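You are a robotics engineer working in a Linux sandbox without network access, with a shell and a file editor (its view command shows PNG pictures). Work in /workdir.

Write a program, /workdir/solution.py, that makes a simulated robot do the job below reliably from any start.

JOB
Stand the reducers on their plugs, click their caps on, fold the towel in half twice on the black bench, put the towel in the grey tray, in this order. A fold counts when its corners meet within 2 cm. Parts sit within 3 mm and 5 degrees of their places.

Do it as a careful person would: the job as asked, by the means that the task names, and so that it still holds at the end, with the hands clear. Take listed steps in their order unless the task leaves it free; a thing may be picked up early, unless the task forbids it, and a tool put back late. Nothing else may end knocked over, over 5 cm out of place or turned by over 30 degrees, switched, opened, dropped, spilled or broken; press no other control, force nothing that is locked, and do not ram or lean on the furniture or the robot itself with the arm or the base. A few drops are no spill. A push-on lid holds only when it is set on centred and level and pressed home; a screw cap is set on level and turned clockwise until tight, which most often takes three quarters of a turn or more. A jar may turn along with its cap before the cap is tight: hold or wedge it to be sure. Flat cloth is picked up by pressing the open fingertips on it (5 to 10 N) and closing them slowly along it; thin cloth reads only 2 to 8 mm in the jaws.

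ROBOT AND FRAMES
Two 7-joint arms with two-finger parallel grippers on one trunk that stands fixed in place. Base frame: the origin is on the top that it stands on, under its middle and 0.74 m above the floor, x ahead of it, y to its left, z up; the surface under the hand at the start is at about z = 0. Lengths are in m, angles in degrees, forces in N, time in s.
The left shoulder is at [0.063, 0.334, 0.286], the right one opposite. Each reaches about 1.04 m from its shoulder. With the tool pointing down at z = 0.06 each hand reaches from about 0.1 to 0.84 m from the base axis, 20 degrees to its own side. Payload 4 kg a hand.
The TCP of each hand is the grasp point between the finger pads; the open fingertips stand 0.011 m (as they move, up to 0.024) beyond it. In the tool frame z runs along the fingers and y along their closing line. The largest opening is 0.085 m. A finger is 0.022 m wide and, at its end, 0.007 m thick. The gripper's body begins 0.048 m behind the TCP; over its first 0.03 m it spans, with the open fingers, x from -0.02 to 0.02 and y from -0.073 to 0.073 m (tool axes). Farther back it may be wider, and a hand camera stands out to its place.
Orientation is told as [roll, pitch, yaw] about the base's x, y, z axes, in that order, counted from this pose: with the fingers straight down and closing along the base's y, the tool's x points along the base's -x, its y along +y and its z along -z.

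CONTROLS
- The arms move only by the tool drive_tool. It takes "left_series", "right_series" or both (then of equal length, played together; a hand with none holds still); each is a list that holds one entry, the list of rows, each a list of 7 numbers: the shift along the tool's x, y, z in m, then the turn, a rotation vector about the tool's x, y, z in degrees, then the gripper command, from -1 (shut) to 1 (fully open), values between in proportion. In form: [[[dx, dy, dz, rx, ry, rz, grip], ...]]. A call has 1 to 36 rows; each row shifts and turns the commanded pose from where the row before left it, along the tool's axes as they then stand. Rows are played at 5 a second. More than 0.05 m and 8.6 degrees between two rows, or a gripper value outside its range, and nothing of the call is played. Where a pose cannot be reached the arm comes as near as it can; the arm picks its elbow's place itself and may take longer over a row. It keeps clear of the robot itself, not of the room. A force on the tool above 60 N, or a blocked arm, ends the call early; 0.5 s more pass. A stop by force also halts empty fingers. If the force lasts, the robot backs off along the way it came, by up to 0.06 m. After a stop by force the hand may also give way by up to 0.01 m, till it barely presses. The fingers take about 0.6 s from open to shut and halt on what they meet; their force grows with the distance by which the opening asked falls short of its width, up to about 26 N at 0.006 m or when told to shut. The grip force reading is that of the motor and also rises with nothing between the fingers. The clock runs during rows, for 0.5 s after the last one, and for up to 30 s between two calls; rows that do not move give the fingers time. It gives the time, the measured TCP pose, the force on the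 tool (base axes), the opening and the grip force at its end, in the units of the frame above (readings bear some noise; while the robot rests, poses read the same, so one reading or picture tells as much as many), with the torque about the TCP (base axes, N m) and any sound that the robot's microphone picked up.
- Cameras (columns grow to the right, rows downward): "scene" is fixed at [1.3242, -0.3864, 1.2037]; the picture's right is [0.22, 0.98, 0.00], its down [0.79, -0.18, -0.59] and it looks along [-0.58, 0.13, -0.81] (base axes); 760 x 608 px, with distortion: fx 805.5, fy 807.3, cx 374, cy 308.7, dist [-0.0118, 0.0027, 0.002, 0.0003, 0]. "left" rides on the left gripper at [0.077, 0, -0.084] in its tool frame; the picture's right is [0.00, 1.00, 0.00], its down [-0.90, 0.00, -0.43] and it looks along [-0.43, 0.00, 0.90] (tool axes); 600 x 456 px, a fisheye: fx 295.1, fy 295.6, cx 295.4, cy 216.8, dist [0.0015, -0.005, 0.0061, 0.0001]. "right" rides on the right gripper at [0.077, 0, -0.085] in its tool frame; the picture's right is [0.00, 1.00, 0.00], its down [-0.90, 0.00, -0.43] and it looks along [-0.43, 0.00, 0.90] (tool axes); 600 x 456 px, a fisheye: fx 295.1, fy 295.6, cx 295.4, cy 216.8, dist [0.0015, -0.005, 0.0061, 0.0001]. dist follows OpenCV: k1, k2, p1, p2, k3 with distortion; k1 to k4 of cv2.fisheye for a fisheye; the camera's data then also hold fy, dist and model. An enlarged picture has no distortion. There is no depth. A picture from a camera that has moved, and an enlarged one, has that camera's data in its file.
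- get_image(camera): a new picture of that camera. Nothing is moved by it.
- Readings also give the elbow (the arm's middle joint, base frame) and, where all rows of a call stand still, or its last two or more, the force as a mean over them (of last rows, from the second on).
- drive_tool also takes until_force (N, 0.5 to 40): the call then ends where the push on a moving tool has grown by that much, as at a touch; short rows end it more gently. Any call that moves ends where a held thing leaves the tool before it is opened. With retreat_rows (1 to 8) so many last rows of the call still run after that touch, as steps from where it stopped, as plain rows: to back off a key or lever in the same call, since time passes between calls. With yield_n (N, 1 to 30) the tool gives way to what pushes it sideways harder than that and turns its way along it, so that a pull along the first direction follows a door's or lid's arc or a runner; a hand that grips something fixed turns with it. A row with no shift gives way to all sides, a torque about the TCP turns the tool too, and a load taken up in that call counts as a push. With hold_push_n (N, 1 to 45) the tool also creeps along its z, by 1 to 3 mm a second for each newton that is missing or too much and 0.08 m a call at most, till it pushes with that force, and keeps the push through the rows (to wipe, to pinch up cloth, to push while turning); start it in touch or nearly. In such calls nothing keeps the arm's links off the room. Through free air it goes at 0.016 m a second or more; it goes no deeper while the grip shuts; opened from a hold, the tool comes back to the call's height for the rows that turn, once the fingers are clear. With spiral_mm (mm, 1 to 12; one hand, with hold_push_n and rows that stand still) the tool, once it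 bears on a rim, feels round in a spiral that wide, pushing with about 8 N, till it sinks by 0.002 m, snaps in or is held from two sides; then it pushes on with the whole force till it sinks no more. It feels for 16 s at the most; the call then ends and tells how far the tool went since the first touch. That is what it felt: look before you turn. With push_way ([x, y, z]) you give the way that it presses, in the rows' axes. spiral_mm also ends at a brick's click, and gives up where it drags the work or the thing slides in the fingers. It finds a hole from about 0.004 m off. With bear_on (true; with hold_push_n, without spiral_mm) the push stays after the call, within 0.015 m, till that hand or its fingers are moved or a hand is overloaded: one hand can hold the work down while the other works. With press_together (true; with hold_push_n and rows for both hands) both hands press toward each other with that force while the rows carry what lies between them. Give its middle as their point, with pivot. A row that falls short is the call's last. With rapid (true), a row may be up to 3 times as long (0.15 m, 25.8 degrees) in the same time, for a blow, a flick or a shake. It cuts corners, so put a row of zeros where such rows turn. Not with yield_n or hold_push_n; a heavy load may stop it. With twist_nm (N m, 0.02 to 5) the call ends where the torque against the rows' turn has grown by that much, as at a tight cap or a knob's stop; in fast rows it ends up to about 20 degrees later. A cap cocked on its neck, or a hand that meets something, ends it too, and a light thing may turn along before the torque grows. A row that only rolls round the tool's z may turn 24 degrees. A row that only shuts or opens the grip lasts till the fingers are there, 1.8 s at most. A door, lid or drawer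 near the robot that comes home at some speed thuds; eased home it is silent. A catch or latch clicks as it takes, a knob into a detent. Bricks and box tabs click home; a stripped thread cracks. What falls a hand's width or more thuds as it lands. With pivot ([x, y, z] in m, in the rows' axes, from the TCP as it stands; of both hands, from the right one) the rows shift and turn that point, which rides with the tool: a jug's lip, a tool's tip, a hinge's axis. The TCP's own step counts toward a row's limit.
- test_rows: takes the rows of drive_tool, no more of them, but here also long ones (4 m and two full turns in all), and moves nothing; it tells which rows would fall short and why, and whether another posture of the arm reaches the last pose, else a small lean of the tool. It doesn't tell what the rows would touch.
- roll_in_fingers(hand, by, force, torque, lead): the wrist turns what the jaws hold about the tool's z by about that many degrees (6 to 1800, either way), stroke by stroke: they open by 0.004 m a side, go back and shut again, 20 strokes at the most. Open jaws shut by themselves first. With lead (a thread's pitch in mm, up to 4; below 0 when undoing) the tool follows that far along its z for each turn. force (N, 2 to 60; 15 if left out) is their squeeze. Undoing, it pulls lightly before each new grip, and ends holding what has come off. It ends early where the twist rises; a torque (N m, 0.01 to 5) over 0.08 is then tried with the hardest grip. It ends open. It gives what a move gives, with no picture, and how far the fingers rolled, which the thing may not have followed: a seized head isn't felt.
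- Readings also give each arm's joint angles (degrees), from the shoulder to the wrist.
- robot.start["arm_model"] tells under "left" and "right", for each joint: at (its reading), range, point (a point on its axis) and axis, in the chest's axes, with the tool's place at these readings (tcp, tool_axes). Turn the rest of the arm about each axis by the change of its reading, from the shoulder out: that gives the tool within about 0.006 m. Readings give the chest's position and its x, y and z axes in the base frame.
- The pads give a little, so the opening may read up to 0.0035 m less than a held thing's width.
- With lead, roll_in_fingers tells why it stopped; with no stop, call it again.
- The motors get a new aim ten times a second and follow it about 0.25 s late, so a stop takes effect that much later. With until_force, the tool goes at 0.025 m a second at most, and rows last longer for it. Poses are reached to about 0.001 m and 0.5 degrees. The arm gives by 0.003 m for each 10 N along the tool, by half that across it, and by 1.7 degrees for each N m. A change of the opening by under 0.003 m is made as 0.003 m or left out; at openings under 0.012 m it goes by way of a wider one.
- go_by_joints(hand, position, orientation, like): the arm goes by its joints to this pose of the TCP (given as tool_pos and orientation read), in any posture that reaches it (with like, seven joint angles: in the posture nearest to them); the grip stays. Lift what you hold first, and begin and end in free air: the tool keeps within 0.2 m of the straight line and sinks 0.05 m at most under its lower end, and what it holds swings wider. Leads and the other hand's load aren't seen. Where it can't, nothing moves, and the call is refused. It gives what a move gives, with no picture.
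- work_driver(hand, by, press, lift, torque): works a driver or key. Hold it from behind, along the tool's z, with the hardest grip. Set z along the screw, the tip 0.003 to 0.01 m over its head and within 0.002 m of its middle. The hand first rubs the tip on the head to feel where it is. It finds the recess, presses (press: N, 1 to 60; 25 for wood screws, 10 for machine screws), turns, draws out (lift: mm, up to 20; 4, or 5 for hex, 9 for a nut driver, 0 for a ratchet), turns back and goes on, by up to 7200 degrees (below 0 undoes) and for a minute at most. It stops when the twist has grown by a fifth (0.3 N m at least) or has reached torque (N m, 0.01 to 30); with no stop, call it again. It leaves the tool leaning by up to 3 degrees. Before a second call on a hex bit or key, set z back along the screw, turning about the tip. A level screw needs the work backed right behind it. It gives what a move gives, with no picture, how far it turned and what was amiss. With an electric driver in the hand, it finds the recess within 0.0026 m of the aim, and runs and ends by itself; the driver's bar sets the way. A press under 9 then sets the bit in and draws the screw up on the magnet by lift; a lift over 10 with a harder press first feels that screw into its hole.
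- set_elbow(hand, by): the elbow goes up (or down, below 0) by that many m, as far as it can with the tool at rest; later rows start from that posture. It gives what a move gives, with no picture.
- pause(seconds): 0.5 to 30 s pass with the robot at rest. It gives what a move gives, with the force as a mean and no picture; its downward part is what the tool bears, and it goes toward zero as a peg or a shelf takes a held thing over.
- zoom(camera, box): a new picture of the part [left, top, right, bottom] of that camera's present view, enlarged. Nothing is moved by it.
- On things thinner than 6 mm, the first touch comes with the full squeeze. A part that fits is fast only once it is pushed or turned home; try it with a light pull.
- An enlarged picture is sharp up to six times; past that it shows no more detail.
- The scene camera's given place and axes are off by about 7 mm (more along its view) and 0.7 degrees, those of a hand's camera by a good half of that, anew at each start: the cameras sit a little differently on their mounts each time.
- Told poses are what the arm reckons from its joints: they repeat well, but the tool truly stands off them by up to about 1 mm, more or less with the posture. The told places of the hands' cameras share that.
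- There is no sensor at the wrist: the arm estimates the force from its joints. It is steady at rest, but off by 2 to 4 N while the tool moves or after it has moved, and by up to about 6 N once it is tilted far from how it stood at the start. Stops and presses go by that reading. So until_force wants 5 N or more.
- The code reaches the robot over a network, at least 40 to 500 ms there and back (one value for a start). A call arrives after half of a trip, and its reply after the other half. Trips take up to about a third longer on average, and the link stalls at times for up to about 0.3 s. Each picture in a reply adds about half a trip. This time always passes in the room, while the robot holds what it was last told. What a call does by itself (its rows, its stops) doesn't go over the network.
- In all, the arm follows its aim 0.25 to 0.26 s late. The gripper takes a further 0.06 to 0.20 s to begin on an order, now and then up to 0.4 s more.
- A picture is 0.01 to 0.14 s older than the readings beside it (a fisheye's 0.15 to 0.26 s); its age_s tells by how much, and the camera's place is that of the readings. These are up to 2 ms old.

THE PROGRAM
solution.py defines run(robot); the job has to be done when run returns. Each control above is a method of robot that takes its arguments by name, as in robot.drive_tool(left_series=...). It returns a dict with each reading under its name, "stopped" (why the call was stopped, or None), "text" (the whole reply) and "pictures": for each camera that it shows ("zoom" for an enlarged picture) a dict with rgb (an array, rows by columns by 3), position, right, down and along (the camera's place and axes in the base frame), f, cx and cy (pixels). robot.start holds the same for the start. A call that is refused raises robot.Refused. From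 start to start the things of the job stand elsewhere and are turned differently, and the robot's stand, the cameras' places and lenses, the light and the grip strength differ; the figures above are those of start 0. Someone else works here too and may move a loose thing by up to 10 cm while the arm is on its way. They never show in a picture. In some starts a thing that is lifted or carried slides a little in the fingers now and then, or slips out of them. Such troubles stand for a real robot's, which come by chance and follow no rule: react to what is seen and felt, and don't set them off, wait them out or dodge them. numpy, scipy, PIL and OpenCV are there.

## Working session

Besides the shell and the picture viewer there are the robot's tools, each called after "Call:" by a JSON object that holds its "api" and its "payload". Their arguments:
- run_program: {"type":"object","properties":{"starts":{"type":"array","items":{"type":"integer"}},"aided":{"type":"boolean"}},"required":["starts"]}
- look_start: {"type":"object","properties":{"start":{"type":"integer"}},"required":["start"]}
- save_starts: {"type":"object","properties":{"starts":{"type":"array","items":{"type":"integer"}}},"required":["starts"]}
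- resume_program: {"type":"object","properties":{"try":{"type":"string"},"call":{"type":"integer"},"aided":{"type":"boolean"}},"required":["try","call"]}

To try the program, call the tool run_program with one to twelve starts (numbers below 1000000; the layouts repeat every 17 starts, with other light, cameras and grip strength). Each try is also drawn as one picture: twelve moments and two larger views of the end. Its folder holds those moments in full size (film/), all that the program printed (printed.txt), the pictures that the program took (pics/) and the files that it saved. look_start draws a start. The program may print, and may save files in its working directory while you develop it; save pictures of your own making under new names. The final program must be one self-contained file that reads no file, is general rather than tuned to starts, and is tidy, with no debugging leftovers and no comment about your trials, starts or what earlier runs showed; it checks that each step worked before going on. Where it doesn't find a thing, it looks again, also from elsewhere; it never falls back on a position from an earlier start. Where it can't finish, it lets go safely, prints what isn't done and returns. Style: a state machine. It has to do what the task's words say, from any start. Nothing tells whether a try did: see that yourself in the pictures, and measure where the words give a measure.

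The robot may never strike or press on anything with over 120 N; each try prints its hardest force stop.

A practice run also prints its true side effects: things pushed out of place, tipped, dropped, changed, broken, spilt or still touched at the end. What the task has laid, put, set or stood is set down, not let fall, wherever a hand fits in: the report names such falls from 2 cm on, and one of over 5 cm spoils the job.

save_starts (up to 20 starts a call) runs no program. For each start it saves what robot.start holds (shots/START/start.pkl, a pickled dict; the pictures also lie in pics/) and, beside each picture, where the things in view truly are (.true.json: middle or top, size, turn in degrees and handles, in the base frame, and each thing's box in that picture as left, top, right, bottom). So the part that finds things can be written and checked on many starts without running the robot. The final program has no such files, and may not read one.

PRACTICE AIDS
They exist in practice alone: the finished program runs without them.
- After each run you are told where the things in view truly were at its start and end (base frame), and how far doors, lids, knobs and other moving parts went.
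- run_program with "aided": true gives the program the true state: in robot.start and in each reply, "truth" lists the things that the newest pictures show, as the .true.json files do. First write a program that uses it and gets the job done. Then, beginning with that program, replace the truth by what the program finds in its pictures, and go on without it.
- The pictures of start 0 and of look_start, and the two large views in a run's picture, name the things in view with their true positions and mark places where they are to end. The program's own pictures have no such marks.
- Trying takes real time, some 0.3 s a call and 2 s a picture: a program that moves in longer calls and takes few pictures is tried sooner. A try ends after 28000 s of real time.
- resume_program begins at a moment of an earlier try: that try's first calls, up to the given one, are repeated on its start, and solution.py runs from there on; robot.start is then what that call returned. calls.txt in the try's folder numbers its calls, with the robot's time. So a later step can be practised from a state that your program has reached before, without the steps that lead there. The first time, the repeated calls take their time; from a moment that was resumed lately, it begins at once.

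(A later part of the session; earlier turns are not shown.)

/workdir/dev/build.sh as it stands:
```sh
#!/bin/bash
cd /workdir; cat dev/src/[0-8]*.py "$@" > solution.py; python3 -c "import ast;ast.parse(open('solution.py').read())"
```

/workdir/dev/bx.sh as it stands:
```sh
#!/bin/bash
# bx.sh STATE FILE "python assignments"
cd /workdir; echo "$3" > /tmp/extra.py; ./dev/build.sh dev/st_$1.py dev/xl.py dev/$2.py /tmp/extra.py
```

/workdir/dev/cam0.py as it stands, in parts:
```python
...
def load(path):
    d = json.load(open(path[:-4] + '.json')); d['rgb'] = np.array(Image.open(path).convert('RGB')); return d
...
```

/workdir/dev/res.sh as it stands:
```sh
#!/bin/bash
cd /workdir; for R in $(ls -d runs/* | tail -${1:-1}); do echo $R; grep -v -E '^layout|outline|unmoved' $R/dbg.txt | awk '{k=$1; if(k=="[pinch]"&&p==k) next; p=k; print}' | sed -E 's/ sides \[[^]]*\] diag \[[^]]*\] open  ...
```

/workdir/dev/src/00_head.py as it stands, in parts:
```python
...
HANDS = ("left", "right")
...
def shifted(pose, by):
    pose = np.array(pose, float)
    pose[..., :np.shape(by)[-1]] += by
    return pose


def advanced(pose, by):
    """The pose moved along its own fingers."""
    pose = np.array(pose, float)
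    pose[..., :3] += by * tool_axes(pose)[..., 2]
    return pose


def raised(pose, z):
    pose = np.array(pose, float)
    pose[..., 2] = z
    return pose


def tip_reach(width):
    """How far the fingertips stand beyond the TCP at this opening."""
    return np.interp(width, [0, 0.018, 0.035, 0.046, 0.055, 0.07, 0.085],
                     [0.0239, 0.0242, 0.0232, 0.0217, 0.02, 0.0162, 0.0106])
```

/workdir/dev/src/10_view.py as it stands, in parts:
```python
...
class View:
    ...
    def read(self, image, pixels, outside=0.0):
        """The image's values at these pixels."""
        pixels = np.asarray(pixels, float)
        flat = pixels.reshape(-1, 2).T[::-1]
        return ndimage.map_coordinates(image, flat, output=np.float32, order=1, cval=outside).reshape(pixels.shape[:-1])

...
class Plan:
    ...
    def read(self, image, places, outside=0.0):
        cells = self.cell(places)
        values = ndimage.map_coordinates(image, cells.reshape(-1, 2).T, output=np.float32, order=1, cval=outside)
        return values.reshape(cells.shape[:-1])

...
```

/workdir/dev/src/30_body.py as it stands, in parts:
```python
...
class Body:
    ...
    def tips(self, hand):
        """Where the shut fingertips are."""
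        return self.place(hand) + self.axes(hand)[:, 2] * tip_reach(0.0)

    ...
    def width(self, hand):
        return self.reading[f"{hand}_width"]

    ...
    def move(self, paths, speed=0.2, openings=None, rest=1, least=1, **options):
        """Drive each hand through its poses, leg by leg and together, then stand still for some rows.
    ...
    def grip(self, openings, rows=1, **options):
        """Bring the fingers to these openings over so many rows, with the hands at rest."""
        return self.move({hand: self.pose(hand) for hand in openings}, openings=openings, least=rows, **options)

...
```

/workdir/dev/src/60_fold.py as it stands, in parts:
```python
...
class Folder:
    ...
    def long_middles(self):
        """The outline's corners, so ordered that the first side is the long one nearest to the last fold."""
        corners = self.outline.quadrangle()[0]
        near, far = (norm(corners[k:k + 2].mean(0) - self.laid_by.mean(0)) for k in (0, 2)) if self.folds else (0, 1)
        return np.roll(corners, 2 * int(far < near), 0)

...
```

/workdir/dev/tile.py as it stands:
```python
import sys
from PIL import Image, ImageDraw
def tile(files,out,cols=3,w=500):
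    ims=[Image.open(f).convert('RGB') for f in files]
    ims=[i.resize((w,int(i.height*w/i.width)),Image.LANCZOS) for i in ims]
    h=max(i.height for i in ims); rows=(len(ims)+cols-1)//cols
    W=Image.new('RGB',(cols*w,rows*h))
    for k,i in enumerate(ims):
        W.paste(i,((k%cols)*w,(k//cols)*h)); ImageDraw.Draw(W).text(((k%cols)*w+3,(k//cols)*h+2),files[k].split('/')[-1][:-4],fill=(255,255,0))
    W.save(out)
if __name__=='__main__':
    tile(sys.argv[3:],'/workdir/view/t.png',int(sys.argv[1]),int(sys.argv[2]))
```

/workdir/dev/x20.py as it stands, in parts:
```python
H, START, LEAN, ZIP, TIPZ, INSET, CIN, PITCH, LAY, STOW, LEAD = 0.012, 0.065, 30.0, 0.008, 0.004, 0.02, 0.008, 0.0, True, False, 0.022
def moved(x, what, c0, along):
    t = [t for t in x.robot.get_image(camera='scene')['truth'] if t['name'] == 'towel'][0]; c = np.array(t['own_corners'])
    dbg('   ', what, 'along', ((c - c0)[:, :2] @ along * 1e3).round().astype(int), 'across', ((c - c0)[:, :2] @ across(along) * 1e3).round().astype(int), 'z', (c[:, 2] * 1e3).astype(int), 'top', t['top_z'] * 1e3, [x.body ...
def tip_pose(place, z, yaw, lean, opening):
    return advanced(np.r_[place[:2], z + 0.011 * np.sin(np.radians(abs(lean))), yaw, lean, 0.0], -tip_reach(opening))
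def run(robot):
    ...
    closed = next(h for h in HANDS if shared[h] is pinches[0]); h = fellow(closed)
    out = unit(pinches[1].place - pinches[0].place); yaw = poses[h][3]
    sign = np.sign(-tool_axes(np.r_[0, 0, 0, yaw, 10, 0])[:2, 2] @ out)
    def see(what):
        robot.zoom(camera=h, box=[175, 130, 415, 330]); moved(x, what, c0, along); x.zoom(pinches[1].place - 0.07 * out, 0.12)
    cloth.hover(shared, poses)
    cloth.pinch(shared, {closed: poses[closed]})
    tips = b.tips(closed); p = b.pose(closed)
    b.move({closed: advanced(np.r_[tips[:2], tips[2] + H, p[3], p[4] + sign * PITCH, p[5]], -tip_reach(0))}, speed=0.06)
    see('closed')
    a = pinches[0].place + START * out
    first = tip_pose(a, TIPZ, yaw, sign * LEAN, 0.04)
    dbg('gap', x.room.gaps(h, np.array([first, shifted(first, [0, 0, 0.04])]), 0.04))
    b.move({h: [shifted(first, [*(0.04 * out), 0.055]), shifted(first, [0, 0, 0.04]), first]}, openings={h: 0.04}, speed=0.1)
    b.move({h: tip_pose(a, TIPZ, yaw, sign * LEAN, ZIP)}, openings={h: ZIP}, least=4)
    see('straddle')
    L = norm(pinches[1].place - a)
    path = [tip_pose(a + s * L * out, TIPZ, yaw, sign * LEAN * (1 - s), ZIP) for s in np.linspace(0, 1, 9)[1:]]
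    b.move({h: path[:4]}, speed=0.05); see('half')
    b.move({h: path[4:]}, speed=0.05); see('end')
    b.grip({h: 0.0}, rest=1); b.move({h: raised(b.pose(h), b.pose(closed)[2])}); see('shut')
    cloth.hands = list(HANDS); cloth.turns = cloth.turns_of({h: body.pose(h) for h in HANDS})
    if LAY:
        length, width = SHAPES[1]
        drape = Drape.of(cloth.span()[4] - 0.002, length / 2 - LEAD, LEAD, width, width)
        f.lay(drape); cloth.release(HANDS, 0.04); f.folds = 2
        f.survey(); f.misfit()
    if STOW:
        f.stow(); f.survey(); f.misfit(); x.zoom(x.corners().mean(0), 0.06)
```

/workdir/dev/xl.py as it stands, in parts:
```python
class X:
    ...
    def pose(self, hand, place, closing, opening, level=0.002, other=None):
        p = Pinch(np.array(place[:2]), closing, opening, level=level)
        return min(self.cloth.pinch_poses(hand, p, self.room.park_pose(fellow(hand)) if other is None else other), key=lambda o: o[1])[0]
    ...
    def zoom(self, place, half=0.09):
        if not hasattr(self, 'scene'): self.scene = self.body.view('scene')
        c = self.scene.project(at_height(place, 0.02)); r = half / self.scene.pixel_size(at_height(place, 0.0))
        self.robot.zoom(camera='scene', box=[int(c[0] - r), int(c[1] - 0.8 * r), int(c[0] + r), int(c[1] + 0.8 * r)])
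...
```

View /workdir/view/t.png

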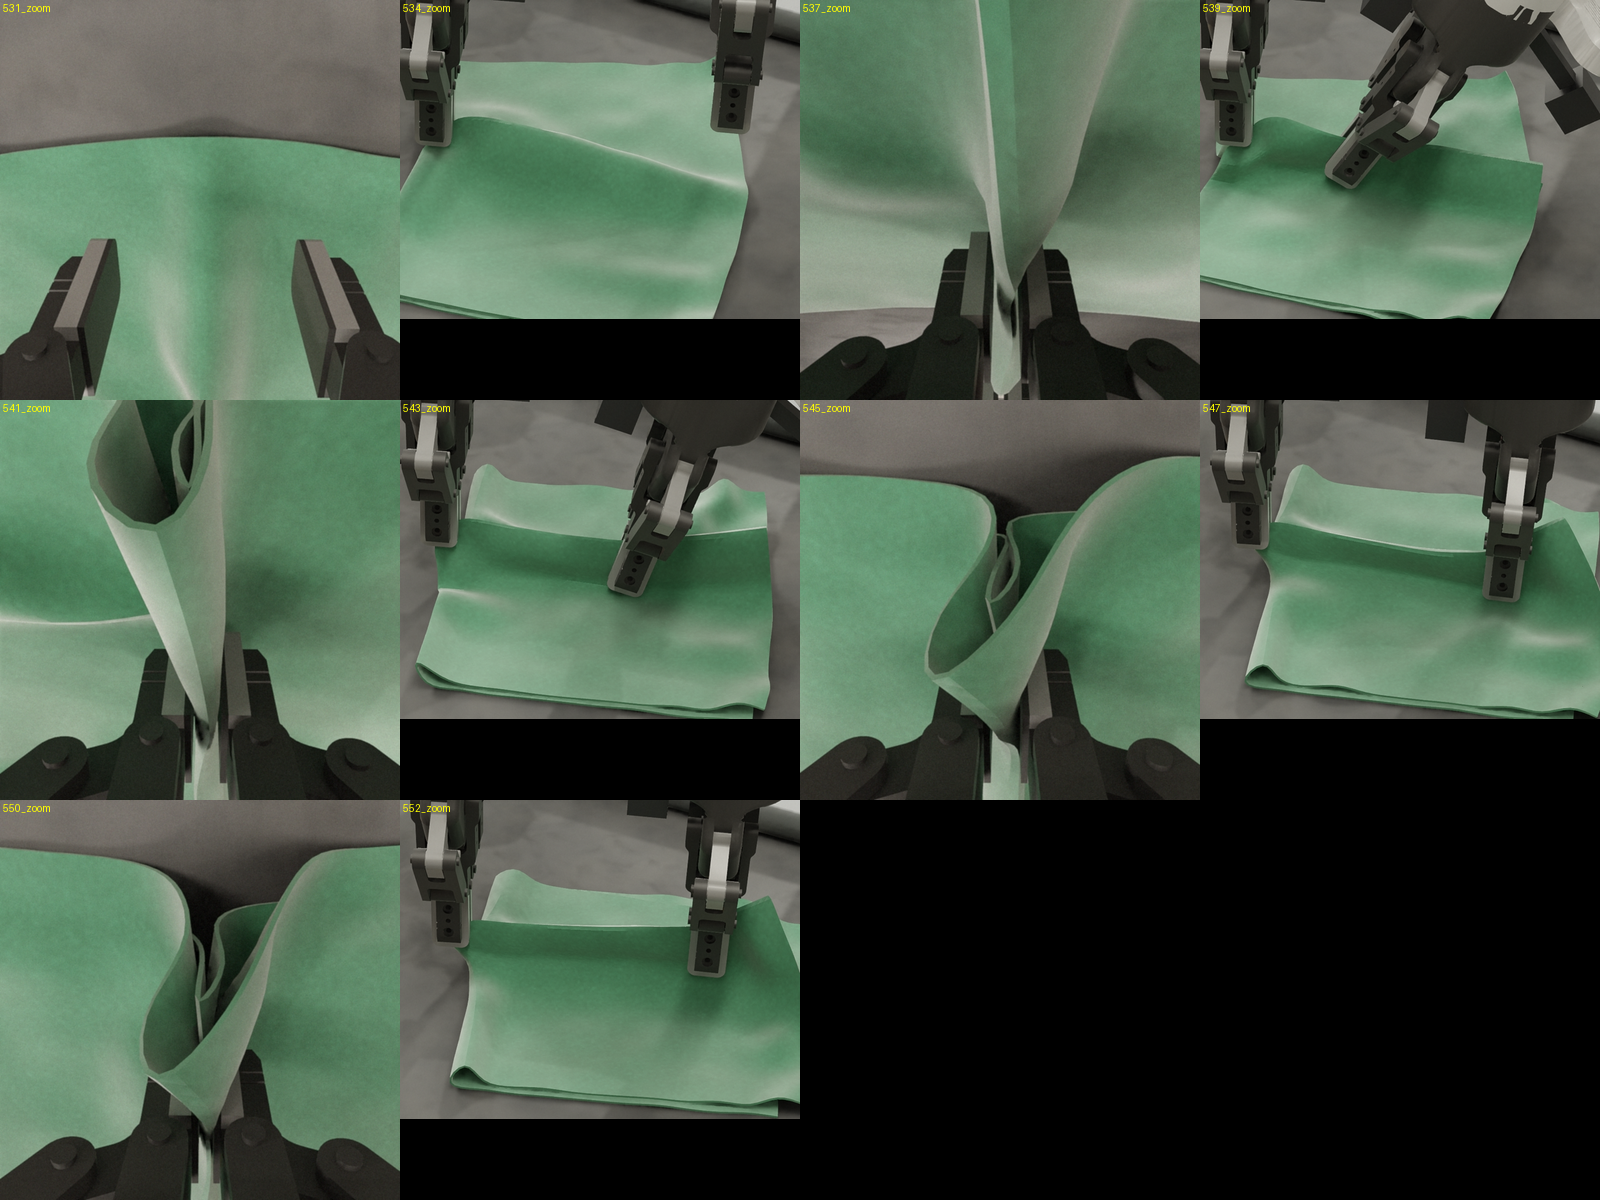

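```bash
cd /workdir; python3 - <<'E'
s=open('dev/x20.py').read()
i=s.index("    a = pinches[0].place + START"); j=s.index("    cloth.hands = list(HANDS)")
s=s[:i]+'''    for k, (d, lean) in enumerate(STATIONS):
        a = pinches[0].place + d * out
        first = tip_pose(a, TIPZ, yaw, sign * lean, WIDE)
        if k:
            b.grip({h: WIDE}, rest=0)
            b.move({h: [shifted(b.pose(h), [0, 0, 0.008]), shifted(first, [0, 0, 0.008]), first]}, speed=0.1, rest=0)
        else:
            b.move({h: [shifted(first, [*(0.04 * out), 0.055]), shifted(first, [0, 0, 0.04]), first]}, openings={h: WIDE}, speed=0.1, rest=0)
        b.move({h: tip_pose(a, TIPZ, yaw, sign * lean, 0.0)}, openings={h: 0.0}, least=5)
        see('station')
    b.move({h: raised(b.pose(h), b.pose(closed)[2])})
'''+s[j:]
s=s.replace("def moved","STATIONS, WIDE = ((0.07, 30), (0.12, 12), (0.165, 0)), 0.034\ndef moved")
open('dev/x21.py','w').write(s)
E
./dev/bx.sh 082_start113 x21 "H=0.0"
```

```text
(no output)
```

Call:
{"api": "resume_program", "payload": {"try": "082_start113", "call": 463, "aided": true}}

```text
start 113: the program ran to its end; ended at 773 s after 47 calls; force stops 0; side effects: none; picture: runs/089_start113/film.png
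truly, at the start (base frame, m): large reducer middle [0.718, -0.266, 0.023], turned -178.0 degrees; large reducer middle [0.658, -0.332, 0.023], turned 124.0 degrees; large reducer middle [0.396, -0.272, 0.023], turned 32.0 degrees; small reducer middle [0.737, -0.41, 0.02], turned -36.0 degrees; small reducer middle [0.765, -0.474, 0.02], turned -149.0 degrees; small reducer middle [0.603, -0.24, 0.02], turned 108.0 degrees; red dust cap middle [0.475, -0.116, 0.006], turned -170.0 degrees; red dust cap middle [0.558, -0.182, 0.006], turned -144.0 degrees; red dust cap middle [0.467, -0.222, 0.006], turned 101.0 degrees; yellow dust cap middle [0.665, -0.175, 0.006], turned 113.0 degrees; yellow dust cap middle [0.471, -0.02, 0.006], turned -111.0 degrees; yellow dust cap middle [0.571, -0.087, 0.006], turned 61.0 degrees; towel middle [0.303, -0.138, 0.022], its own corners [[0.373, -0.204, 0.001], [0.292, -0.221, 0.001], [0.263, -0.143, 0.025], [0.309, -0.012, 0.001]], 26% lying open; black bench top [0.305, -0.26, 0.0], turned 135.0 degrees; towel tray top [0.151, 0.117, 0.004], turned 134.0 degrees; fittings leaflet middle [0.408, -0.551, 0.133], turned 130.0 degrees
truly, at the end (base frame, m): large reducer middle [0.558, -0.468, 0.035], turned -177.0 degrees; large reducer middle [0.505, -0.415, 0.035], turned 113.0 degrees; large reducer middle [0.611, -0.521, 0.035], turned 25.0 degrees; small reducer middle [0.609, -0.417, 0.032], turned 7.0 degrees; small reducer middle [0.662, -0.469, 0.032], turned -136.0 degrees; small reducer middle [0.556, -0.364, 0.032], turned 148.0 degrees; red dust cap middle [0.611, -0.521, 0.054], turned -172.0 degrees; red dust cap middle [0.558, -0.468, 0.054], turned -168.0 degrees; red dust cap middle [0.505, -0.415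, 0.054], turned 97.0 degrees; yellow dust cap middle [0.556, -0.364, 0.049], turned 110.0 degrees; yellow dust cap middle [0.662, -0.469, 0.049], turned -115.0 degrees; yellow dust cap middle [0.609, -0.417, 0.049], turned 57.0 degrees; towel middle [0.481, -0.108, 0.005], its own corners [[0.492, 0.003, 0.001], [0.505, 0.003, 0.012], [0.505, 0.006, 0.011], [0.503, 0.001, 0.008]], 26% lying open; black bench top [0.305, -0.26, 0.0], turned 135.0 degrees; towel tray top [0.151, 0.117, 0.004], turned 134.0 degrees; fittings leaflet middle [0.408, -0.551, 0.133], turned 130.0 degrees
```

```bash
cd /workdir; ./dev/res.sh 1; python3 dev/tile.py 4 360 $(ls runs/$(ls runs | tail -1)/pics/*zoom.png)
```

```text
runs/089_start113
  shape 1 sides [8.2 3.4 1.3 4.1] skew 480 stray 1.8 blunt [7.1 6.1 3.2 -1.9] [[586 -087] [311 039] [231 -144] [500 -267]]
    [start] [[313 030 016] [577 -088 008] [584 -093 001] [316 030 001]] top 016 MAX 298 298
  pressed r [369 -198 022 65.4 -200 100] [-700 -700 5.7]
  pinched [right] [2.9]
    closed along [3 -1 -1 2] across [-16 -17 -18 -14] z [17 8 1 1] top 31.0 [53.3 2.9] None
    station along [9 -13 -13 7] across [-18 -15 -16 -15] z [17 8 1 1] top 31.0 [4.0 2.9] None
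    station along [18 -19 -20 14] across [-8 -7 -8 -7] z [16 8 1 1] top 32.0 [4.3 2.9] None
    station along [20 -18 -19 15] across [-5 -7 -5 -4] z [16 8 1 1] top 32.0 [7.2 2.9] None
  lay 7.6 [435 -146 209.2] 163
  via [403 -123 127 65.5 163] [0]
  carried [669 -016 154 119.1 166] miss [-131 -298 -775 -044 2.7] [6.8 2.9] None
    [hang] [[603 056 028] [629 075 026] [618 067 016] [617 064 019]] top 172 MAX 32 32
  carried [435 -145 009 118.8 163] miss [-480 548 1.3 -392 -708] [7.2 2.9] None
    [laid] [[491 003 001] [503 002 012] [504 005 011] [502 001 008]] top 031 MAX 17 13
    [survey] [[492 003 001] [505 003 012] [505 006 011] [503 001 008]] top 024 MAX 17 13
  shape 2 sides [1.4 2.1 -954 5.0] skew -999 stray 3.0 blunt [3.2 4.4 -1.5 15.3] [[594 -169] [506 010] [369 -059] [453 -237]]
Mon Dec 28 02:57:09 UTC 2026
```

View /workdir/view/t.png

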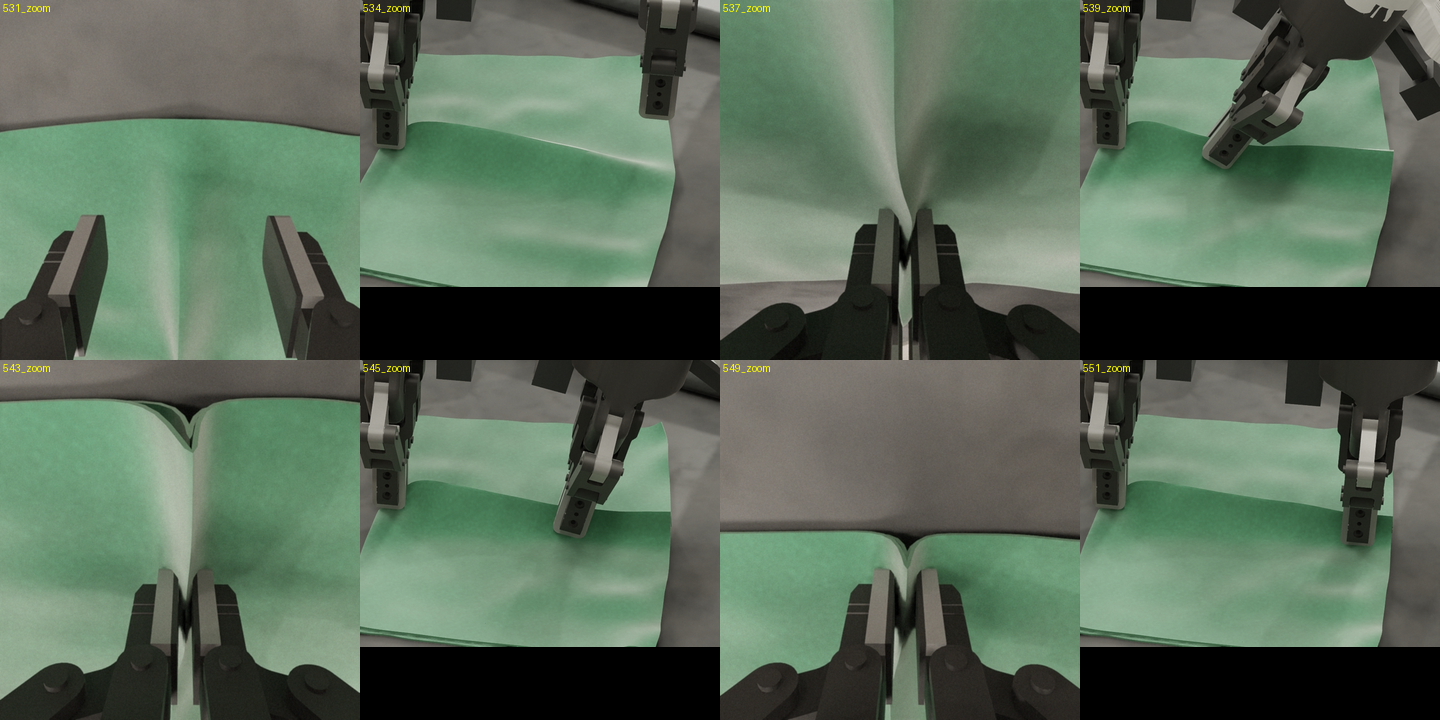

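```bash
cd /workdir; python3 - <<'E'
s=open('dev/x21.py').read()
s=s.replace("robot.zoom(camera=h, box=[175, 130, 415, 330]); moved(x, what, c0, along); x.zoom(pinches[1].place - 0.07 * out, 0.12)","robot.zoom(camera=h, box=[175, 130, 415, 330]); moved(x, what, c0, along)")
s=s.replace("""    if STOW:
""","""    if STOW:
        q = f.long_middles(); x.zoom(q[:2].mean(0), 0.12)
        old = cloth.pinch
        def pinch(pinches, poses):
            hand = next(iter(poses))
            robot.zoom(camera=hand, box=[175, 130, 415, 330])
            got = old(pinches, poses)
            robot.zoom(camera=hand, box=[175, 130, 415, 330]); x.zoom(q[:2].mean(0), 0.12)
            return got
        cloth.pinch = pinch
""")
open('dev/x22.py','w').write(s)
E
./dev/bx.sh 082_start113 x22 "H=0.0; STOW=True; STATIONS=((0.085, 24), (0.135, 6), (0.172, 0))"
```

```text
(no output)
```

Call:
{"api": "resume_program", "payload": {"try": "082_start113", "call": 463, "aided": true}}

```text
start 113: the program ran to its end; ended at 853 s after 71 calls; force stops 0; side effects: none; picture: runs/090_start113/film.png
truly, at the start (base frame, m): large reducer middle [0.718, -0.266, 0.023], turned -178.0 degrees; large reducer middle [0.658, -0.332, 0.023], turned 124.0 degrees; large reducer middle [0.396, -0.272, 0.023], turned 32.0 degrees; small reducer middle [0.737, -0.41, 0.02], turned -36.0 degrees; small reducer middle [0.765, -0.474, 0.02], turned -149.0 degrees; small reducer middle [0.603, -0.24, 0.02], turned 108.0 degrees; red dust cap middle [0.475, -0.116, 0.006], turned -170.0 degrees; red dust cap middle [0.558, -0.182, 0.006], turned -144.0 degrees; red dust cap middle [0.467, -0.222, 0.006], turned 101.0 degrees; yellow dust cap middle [0.665, -0.175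, 0.006], turned 113.0 degrees; yellow dust cap middle [0.471, -0.02, 0.006], turned -111.0 degrees; yellow dust cap middle [0.571, -0.087, 0.006], turned 61.0 degrees; towel middle [0.303, -0.138, 0.022], its own corners [[0.373, -0.204, 0.001], [0.292, -0.221, 0.001], [0.263, -0.143, 0.025], [0.309, -0.012, 0.001]], 26% lying open; black bench top [0.305, -0.26, 0.0], turned 135.0 degrees; towel tray top [0.151, 0.117, 0.004], turned 134.0 degrees; fittings leaflet middle [0.408, -0.551, 0.133], turned 130.0 degrees
truly, at the end (base frame, m): large reducer middle [0.558, -0.468, 0.035], turned -177.0 degrees; large reducer middle [0.505, -0.415, 0.035], turned 113.0 degrees; large reducer middle [0.611, -0.521, 0.035], turned 25.0 degrees; small reducer middle [0.609, -0.417, 0.032], turned 7.0 degrees; small reducer middle [0.662, -0.469, 0.032], turned -136.0 degrees; small reducer middle [0.556, -0.364, 0.032], turned 148.0 degrees; red dust cap middle [0.611, -0.521, 0.054], turned -172.0 degrees; red dust cap middle [0.558, -0.468, 0.054], turned -168.0 degrees; red dust cap middle [0.505, -0.415, 0.054], turned 97.0 degrees; yellow dust cap middle [0.556, -0.364, 0.049], turned 110.0 degrees; yellow dust cap middle [0.662, -0.469, 0.049], turned -115.0 degrees; yellow dust cap middle [0.609, -0.417, 0.049], turned 57.0 degrees; towel middle [0.17, 0.093, 0.017], its own corners [[0.295, 0.143, 0.027], [0.234, 0.093, 0.027], [0.196, -0.054, 0.009], [0.209, -0.049, 0.002]], 36% lying open; black bench top [0.305, -0.26, 0.0], turned 135.0 degrees; towel tray top [0.151, 0.118, 0.004], turned 134.0 degrees; grey tray middle [0.151, 0.118, 0.013], turned 134.0 degrees
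```

```bash
cd /workdir; ./dev/res.sh 1; python3 dev/tile.py 4 360 $(ls runs/$(ls runs | tail -1)/pics/*zoom.png)
```

```text
runs/090_start113
  shape 1 sides [1.4 4.2 8.3 3.4] skew 686 stray 1.9 blunt [3.2 -2.0 7.2 6.1] [[231 -144] [500 -267] [587 -087] [312 039]]
    [start] [[313 030 016] [577 -088 008] [584 -093 001] [316 030 001]] top 016 MAX 298 298
  pressed r [369 -198 022 65.2 -200 -100] [-100 -700 6.1]
  pinched [right] [2.3]
    closed along [4 -3 0 1] across [-23 -24 -21 -19] z [16 8 1 1] top 36.0 [52.7 2.3] None
    station along [16 -13 0 3] across [-22 -27 -22 -21] z [15 9 1 1] top 36.0 [2.0 2.0] None
    station along [21 -16 -1 0] across [-13 -23 -21 -22] z [13 8 1 1] top 36.0 [2.0 2.0] None
    station along [21 -16 -2 1] across [-13 -23 -21 -22] z [13 8 1 1] top 37.0 [2.3 2.0] None
  lay 7.7 [435 -146 209.2] 170
  via [404 -120 127 65.3 170] [0]
  carried [671 -015 154 119.6 172] miss [851 -385 -1.1 475 2.0] [2.3 2.3] None
    [hang] [[624 049 025] [642 058 027] [725 -129 -023] [605 -085 001]] top 172 MAX 211 205
  carried [435 -146 007 119.4 170] miss [-579 045 -650 264 339] [2.0 2.3] None
    [laid] [[502 -010 001] [506 -012 006] [672 -103 010] [669 -105 007]] top 033 MAX 194 194
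    [survey] [[501 -006 001] [505 -008 007] [676 -090 009] [673 -092 007]] top 036 MAX 194 194
  shape 2 sides [120.0 38.6 23.5 16.7] skew 68.3 stray 42.6 blunt [58.0 50.7 4.0 1.4] [[331 -115] [610 -268] [681 -092] [471 -022]]
  stow [14.2 113.7 187.2] left [475 -182 029 151.2 000 000] [106 166 014 44.2]
  pressed l [475 -183 025 151.3 400 100] [500 2.6 4.4]
  pinched [left] [2.0]
    [pinch] [[497 -008 001] [502 -011 004] [674 -092 009] [670 -094 007]] top 031 MAX 196 196
  drawn [277 -009 038 44.2 100 300] miss [148 867 -600] 2.0 None
    [lined] [[454 -031 001] [423 -050 014] [376 -210 010] [374 -206 007]] top 032 MAX 195 195
  drawn [107 159 037 44.3 -8.7 -14.7] miss [289 207 153] 2.0 None
    [survey] [[295 143 027] [234 093 027] [196 -054 009] [209 -049 002]] top 042 MAX 221 220
  shape 2 sides [88.0 -30.1 20.7 136.7] skew 106.8 stray 32.3 blunt [62.8 -2.8 6.9 44.0] [[198 -119] [287 153] [208 245] [032 115]]
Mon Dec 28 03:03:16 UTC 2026
```

View /workdir/view/t.png

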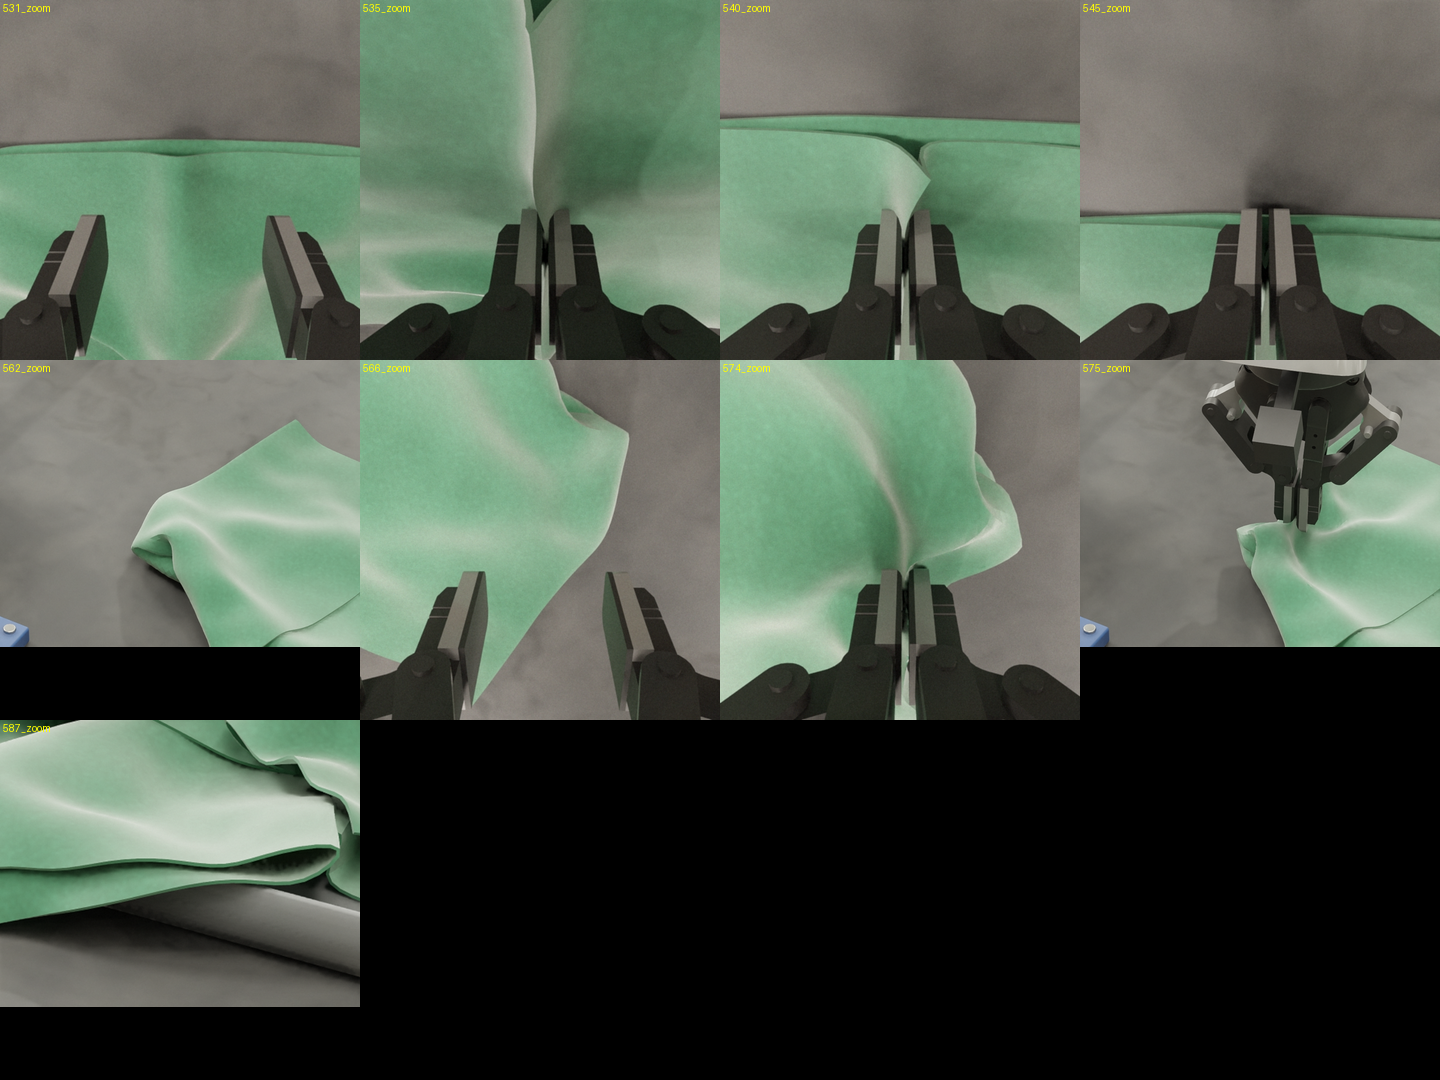

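```bash
cd /workdir; python3 - <<'E'
s=open('dev/x22.py').read()
s=s.replace("""    b.move({closed: advanced(np.r_[tips[:2], tips[2] + H, p[3], p[4] + sign * PITCH, p[5]], -tip_reach(0))}, speed=0.06)
    see('closed')
""","""    see('closed')
    b.move({closed: [shifted(p, [0, 0, UPTO]), shifted(p, [*(-DRAW * out), UPTO]), shifted(p, [*(-DRAW * out), H])]}, speed=0.06)
    see('drawn')
    for q in pinches: q.place = q.place - DRAW * out
""").replace("def moved","UPTO, DRAW = 0.03, 0.005\ndef moved").replace("    if LAY:","    if b.width(h) < 0.003: return\n    if LAY:")
open('dev/x22.py','w').write(s)
E
./dev/bx.sh 082_start113 x22 "H=0.003; CIN=0.004; STOW=True; STATIONS=((0.07, 30), (0.12, 12), (0.168, 0))"
```

```text
(no output)
```

Call:
{"api": "resume_program", "payload": {"try": "082_start113", "call": 463, "aided": true}}

```text
start 113: the program ran to its end; ended at 831 s after 71 calls; force stops 0; side effects: none; picture: runs/091_start113/film.png
truly, at the start (base frame, m): large reducer middle [0.718, -0.266, 0.023], turned -178.0 degrees; large reducer middle [0.658, -0.332, 0.023], turned 124.0 degrees; large reducer middle [0.396, -0.272, 0.023], turned 32.0 degrees; small reducer middle [0.737, -0.41, 0.02], turned -36.0 degrees; small reducer middle [0.765, -0.474, 0.02], turned -149.0 degrees; small reducer middle [0.603, -0.24, 0.02], turned 108.0 degrees; red dust cap middle [0.475, -0.116, 0.006], turned -170.0 degrees; red dust cap middle [0.558, -0.182, 0.006], turned -144.0 degrees; red dust cap middle [0.467, -0.222, 0.006], turned 101.0 degrees; yellow dust cap middle [0.665, -0.175, 0.006], turned 113.0 degrees; yellow dust cap middle [0.471, -0.02, 0.006], turned -111.0 degrees; yellow dust cap middle [0.571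, -0.087, 0.006], turned 61.0 degrees; towel middle [0.303, -0.138, 0.022], its own corners [[0.373, -0.204, 0.001], [0.292, -0.221, 0.001], [0.263, -0.143, 0.025], [0.309, -0.012, 0.001]], 26% lying open; black bench top [0.305, -0.26, 0.0], turned 135.0 degrees; towel tray top [0.151, 0.117, 0.004], turned 134.0 degrees; fittings leaflet middle [0.408, -0.551, 0.133], turned 130.0 degrees
truly, at the end (base frame, m): large reducer middle [0.558, -0.468, 0.035], turned -177.0 degrees; large reducer middle [0.505, -0.415, 0.035], turned 113.0 degrees; large reducer middle [0.611, -0.521, 0.035], turned 25.0 degrees; small reducer middle [0.609, -0.417, 0.032], turned 7.0 degrees; small reducer middle [0.662, -0.469, 0.032], turned -136.0 degrees; small reducer middle [0.556, -0.364, 0.032], turned 148.0 degrees; red dust cap middle [0.611, -0.521, 0.054], turned -172.0 degrees; red dust cap middle [0.558, -0.468, 0.054], turned -168.0 degrees; red dust cap middle [0.505, -0.415, 0.054], turned 97.0 degrees; yellow dust cap middle [0.556, -0.364, 0.049], turned 110.0 degrees; yellow dust cap middle [0.662, -0.469, 0.049], turned -115.0 degrees; yellow dust cap middle [0.609, -0.417, 0.049], turned 57.0 degrees; towel middle [0.154, 0.111, 0.009], its own corners [[0.272, 0.103, 0.005], [0.24, 0.103, 0.017], [0.272, 0.092, 0.014], [0.271, 0.097, 0.013]], 26% lying open; black bench top [0.305, -0.26, 0.0], turned 135.0 degrees; towel tray top [0.151, 0.117, 0.004], turned 134.0 degrees; grey tray middle [0.151, 0.117, 0.013], turned 134.0 degrees
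```

```bash
cd /workdir; ./dev/res.sh 1; python3 dev/tile.py 5 300 $(ls runs/$(ls runs | tail -1)/pics/*zoom.png)
```

```text
runs/091_start113
  shape 1 sides [1.3 4.2 8.3 3.3] skew 598 stray 1.9 blunt [3.1 -1.9 7.2 6.0] [[231 -144] [500 -267] [586 -087] [311 039]]
    [start] [[313 030 016] [577 -088 008] [584 -093 001] [316 030 001]] top 016 MAX 298 298
  pressed r [367 -202 022 65.3 -100 -200] [600 -1.1 6.7]
  pinched [right] [1.6]
    closed along [1 -1 -1 0] across [-14 -18 -18 -13] z [17 8 1 1] top 30.0 [52.7 1.6] None
    drawn along [2 -2 -2 1] across [-26 -30 -32 -25] z [17 8 1 1] top 35.0 [52.7 1.6] None
    station along [11 -21 -17 8] across [-26 -37 -28 -24] z [17 11 1 1] top 33.0 [3.6 1.6] None
    station along [17 -25 -20 14] across [-19 -31 -23 -17] z [17 10 1 1] top 34.0 [7.6 1.6] None
    station along [20 -27 -23 16] across [-14 -24 -17 -14] z [16 9 1 1] top 34.0 [7.2 1.6] None
  lay 7.8 [446 -156 209.2] 167
  via [400 -131 127 65.0 167] [0]
  carried [681 -026 154 119.4 166] miss [239 -627 -612 193 -1.0] [4.9 1.6] None
    [hang] [[613 048 027] [655 065 039] [633 057 019] [630 055 023]] top 173 MAX 47 45
  carried [448 -157 012 118.6 164] miss [1.7 -167 4.4 -570 -2.5] [6.5 1.6] None
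    [laid] [[495 -006 001] [496 -012 012] [503 -004 011] [499 -006 008]] top 034 MAX 13 11
    [survey] [[482 -004 001] [485 -009 014] [491 -001 011] [487 -003 008]] top 026 MAX 14 10
  shape 2 sides [2.7 2.3 -8.1 5.2] skew -623 stray 3.8 blunt [3.7 5.1 -1.6 14.1] [[607 -161] [492 004] [369 -088] [476 -245]]
  stow [12.9 21.9 88.5] left [431 -161 029 124.0 000 000] [106 166 014 44.2]
  pressed l [431 -161 026 123.9 400 -100] [-2.0 3.2 5.2]
  pinched [left] [1.6]
    [pinch] [[501 -006 001] [504 -023 013] [511 -005 009] [505 -006 008]] top 030 MAX 21 19
  drawn [276 -011 040 44.6 -000 100] miss [-080 -844 900] 1.6 None
    [lined] [[440 -054 001] [413 -058 013] [442 -064 010] [440 -059 009]] top 034 MAX 30 30
  drawn [108 160 038 43.8 -8.5 -14.8] miss [1.1 1.1 1.7] 1.6 None
    [survey] [[272 103 005] [240 103 017] [272 092 014] [271 097 013]] top 034 MAX 34 34
  shape 2 sides [-827 9.6 -6.2 -1.0] skew -4.6 stray 2.8 blunt [4.9 8.6 6.5 13.1] [[111 -005] [282 094] [192 228] [032 122]]
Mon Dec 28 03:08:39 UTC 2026
```

View /workdir/view/t.png

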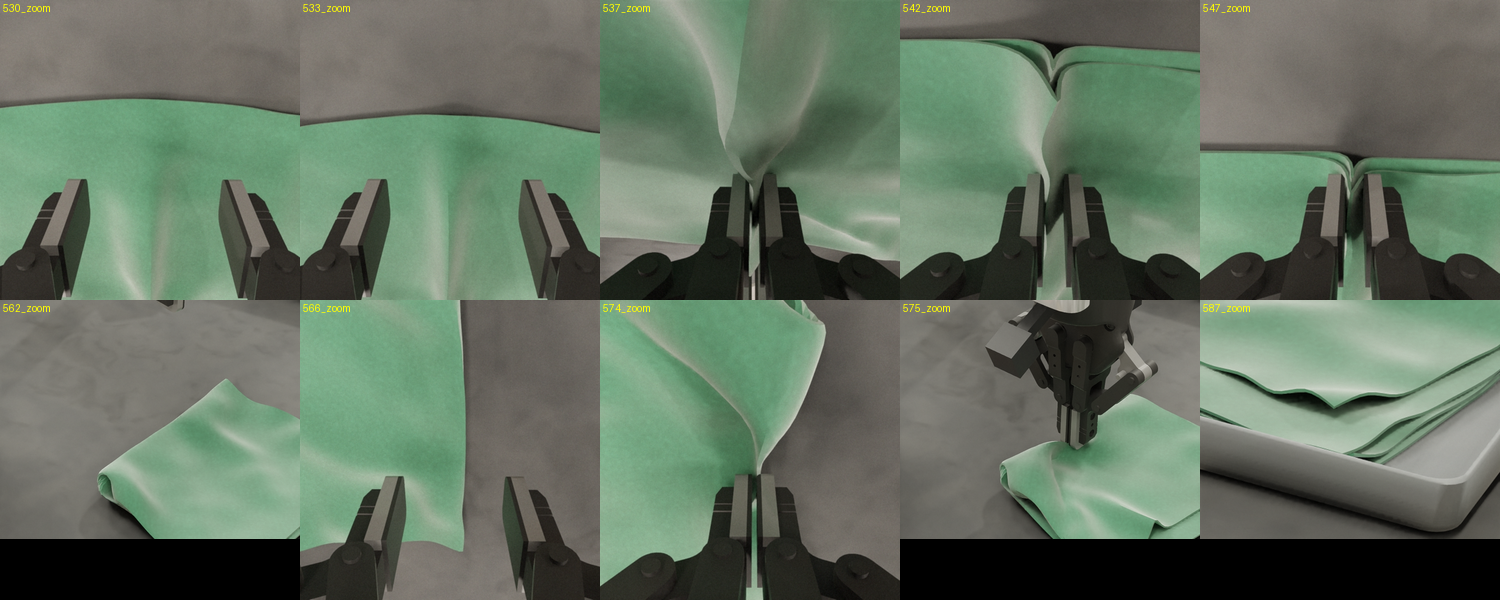

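```bash
cd /workdir; cat dev/src/22_bench.py; grep -n "TRAY" dev/src/20_things.py; python3 - <<'E'
import json,glob
for s in range(17):
    t=json.load(open(glob.glob('shots/%d/pics/*scene.true.json'%s)[0]))
    t=t if isinstance(t,list) else t.get('things',t)
    print(s,[(x['name'][:9],x.get('top') or x.get('middle'),x.get('size') if s==0 else '',x.get('turn')) for x in t if 'tray' in x['name'] or 'leaf' in x['name']])
E
```

```text
# ---------------------------------------------------------------- the bench and the tray

BENCH_DEPTH = 0.68
TRAY_HALF = 0.1215
TRAY_RIM = 0.025
SQUARE = np.array([[-1, -1], [1, -1], [1, 1], [-1, 1]])


def grey_slopes(view, plan, z):
    """The slopes of the brightness along the plan's axes, cut off at 1, where the picture is neither hidden nor coloured."""
    coloured = np.max([view.colours[name] for name in ("green", "blue", "red", "yellow")], 0) > 0.13
    usable = cv2.erode(np.uint8((view.clear > 0) & ~coloured), np.ones((5, 5), np.uint8))
    image, usable = plan.lay(view, z, cv2.GaussianBlur(view.colours["bright"], (0, 0), 0.7), usable)
    slopes = np.stack([cv2.Sobel(image, cv2.CV_32F, dx, dy, scale=0.125) for dx, dy in ((0, 1), (1, 0))], -1)
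    return slopes * ((usable > 0.99) / (norm(slopes) + 8 * plan.step))[..., None]


def find_tray(view):
    """[x, y, yaw] of the square tray, and the share of its rim along which the picture has an edge."""
    def best_of(plan, yaws):
        slopes = grey_slopes(view, plan, TRAY_RIM)
        reach = int(1.45 * TRAY_HALF / plan.step)
        offsets = grid(*[np.arange(-reach, reach + 1.0)] * 2) * plan.step
        found = []
        for yaw in yaws:
            sides = []
            for out in heading([yaw, yaw + 90]):
                edge = np.float32(np.abs(slopes @ out) - np.abs(slopes @ across(out)))
                for sign in (-1, 1):
                    side = np.exp(-0.5 * ((offsets @ out - sign * TRAY_HALF) / (0.002 + 0.3 * plan.step)) ** 2) * (np.abs(offsets @ across(out)) < 0.105)
                    sides.append(cv2.filter2D(edge, -1, side / side.sum(), borderType=cv2.BORDER_CONSTANT))
            score = np.mean(np.sqrt(np.maximum(sides, 0.0)), 0) ** 2
            cell = np.unravel_index(score.argmax(), score.shape)
            found.append((float(score[cell]), np.r_[plan.place(cell), yaw]))
        return max(found, key=lambda pair: pair[0])

    _, tray = best_of(Plan((-0.15, -0.45), (0.75, 0.55), 0.004), np.arange(0.0, 90.0, 3.0))
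    score, tray = best_of(Plan.around(tray, 0.19, 0.0015), tray[2] + np.arange(-3.0, 3.1, 0.75))
    return tray, score


def find_brink(view, plate):
    """[x, y, yaw] of the bench's front edge beside the plate, with the bench to the left of yaw, and how well it fits."""
    plan = Plan.around(view.place, 0.5, 0.002)
    slopes = grey_slopes(view, plan, 0.0)
    along = np.arange(-0.3, 0.3, 0.01)[:, None] * [1, 0]
    abreast = in_frame(plate, view.place)[0]
    tries = grid(np.arange(0.1, 0.5, 0.001), np.arange(-12.0, 12.1, 0.25)).reshape(-1, 2)
    lines = np.c_[on_bench(plate, np.c_[np.full(len(tries), abreast), tries[:, 0]]), plate[2] + 180 + tries[:, 1]]
    rise = np.float32(slopes @ across(heading(plate[2])))
    scores = plan.read(np.maximum(rise, 0.0), on_bench(lines[:, None], along)).mean(1)
    return lines[scores.argmax()], float(scores.max())
0 [('towel tra', [0.153, 0.121, 0.004], [0.239, 0.239], None), ('fittings ', None, [0.42, 0.193, 0.265], None)]
1 [('towel tra', [0.229, 0.1, 0.004], '', None), ('fittings ', None, '', None)]
2 [('towel tra', [0.298, 0.062, 0.004], '', None), ('grey tray', None, '', None)]
3 [('towel tra', [0.271, 0.064, 0.004], '', None), ('fittings ', None, '', None)]
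4 [('towel tra', [0.295, 0.031, 0.004], '', None), ('grey tray', None, '', None)]
5 [('towel tra', [0.177, 0.146, 0.004], '', None), ('fittings ', None, '', None)]
6 [('towel tra', [0.299, 0.037, 0.004], '', None), ('grey tray', None, '', None)]
7 [('towel tra', [0.239, 0.032, 0.004], '', None), ('grey tray', None, '', None)]
8 [('towel tra', [0.195, 0.14, 0.004], '', None), ('fittings ', None, '', None)]
9 [('towel tra', [0.29, 0.07, 0.004], '', None), ('grey tray', None, '', None)]
10 [('towel tra', [0.208, 0.125, 0.004], '', None), ('fittings ', None, '', None)]
11 [('towel tra', [0.151, 0.117, 0.004], '', None), ('fittings ', None, '', None)]
12 [('towel tra', [0.233, 0.138, 0.004], '', None), ('fittings ', None, '', None)]
13 [('towel tra', [0.185, 0.146, 0.004], '', None), ('fittings ', None, '', None)]
14 [('towel tra', [0.156, 0.117, 0.004], '', None), ('fittings ', None, '', None)]
15 [('towel tra', [0.178, 0.16, 0.004], '', None), ('fittings ', None, '', None)]
16 [('towel tra', [0.218, 0.137, 0.004], '', None), ('grey tray', None, '', None)]
```

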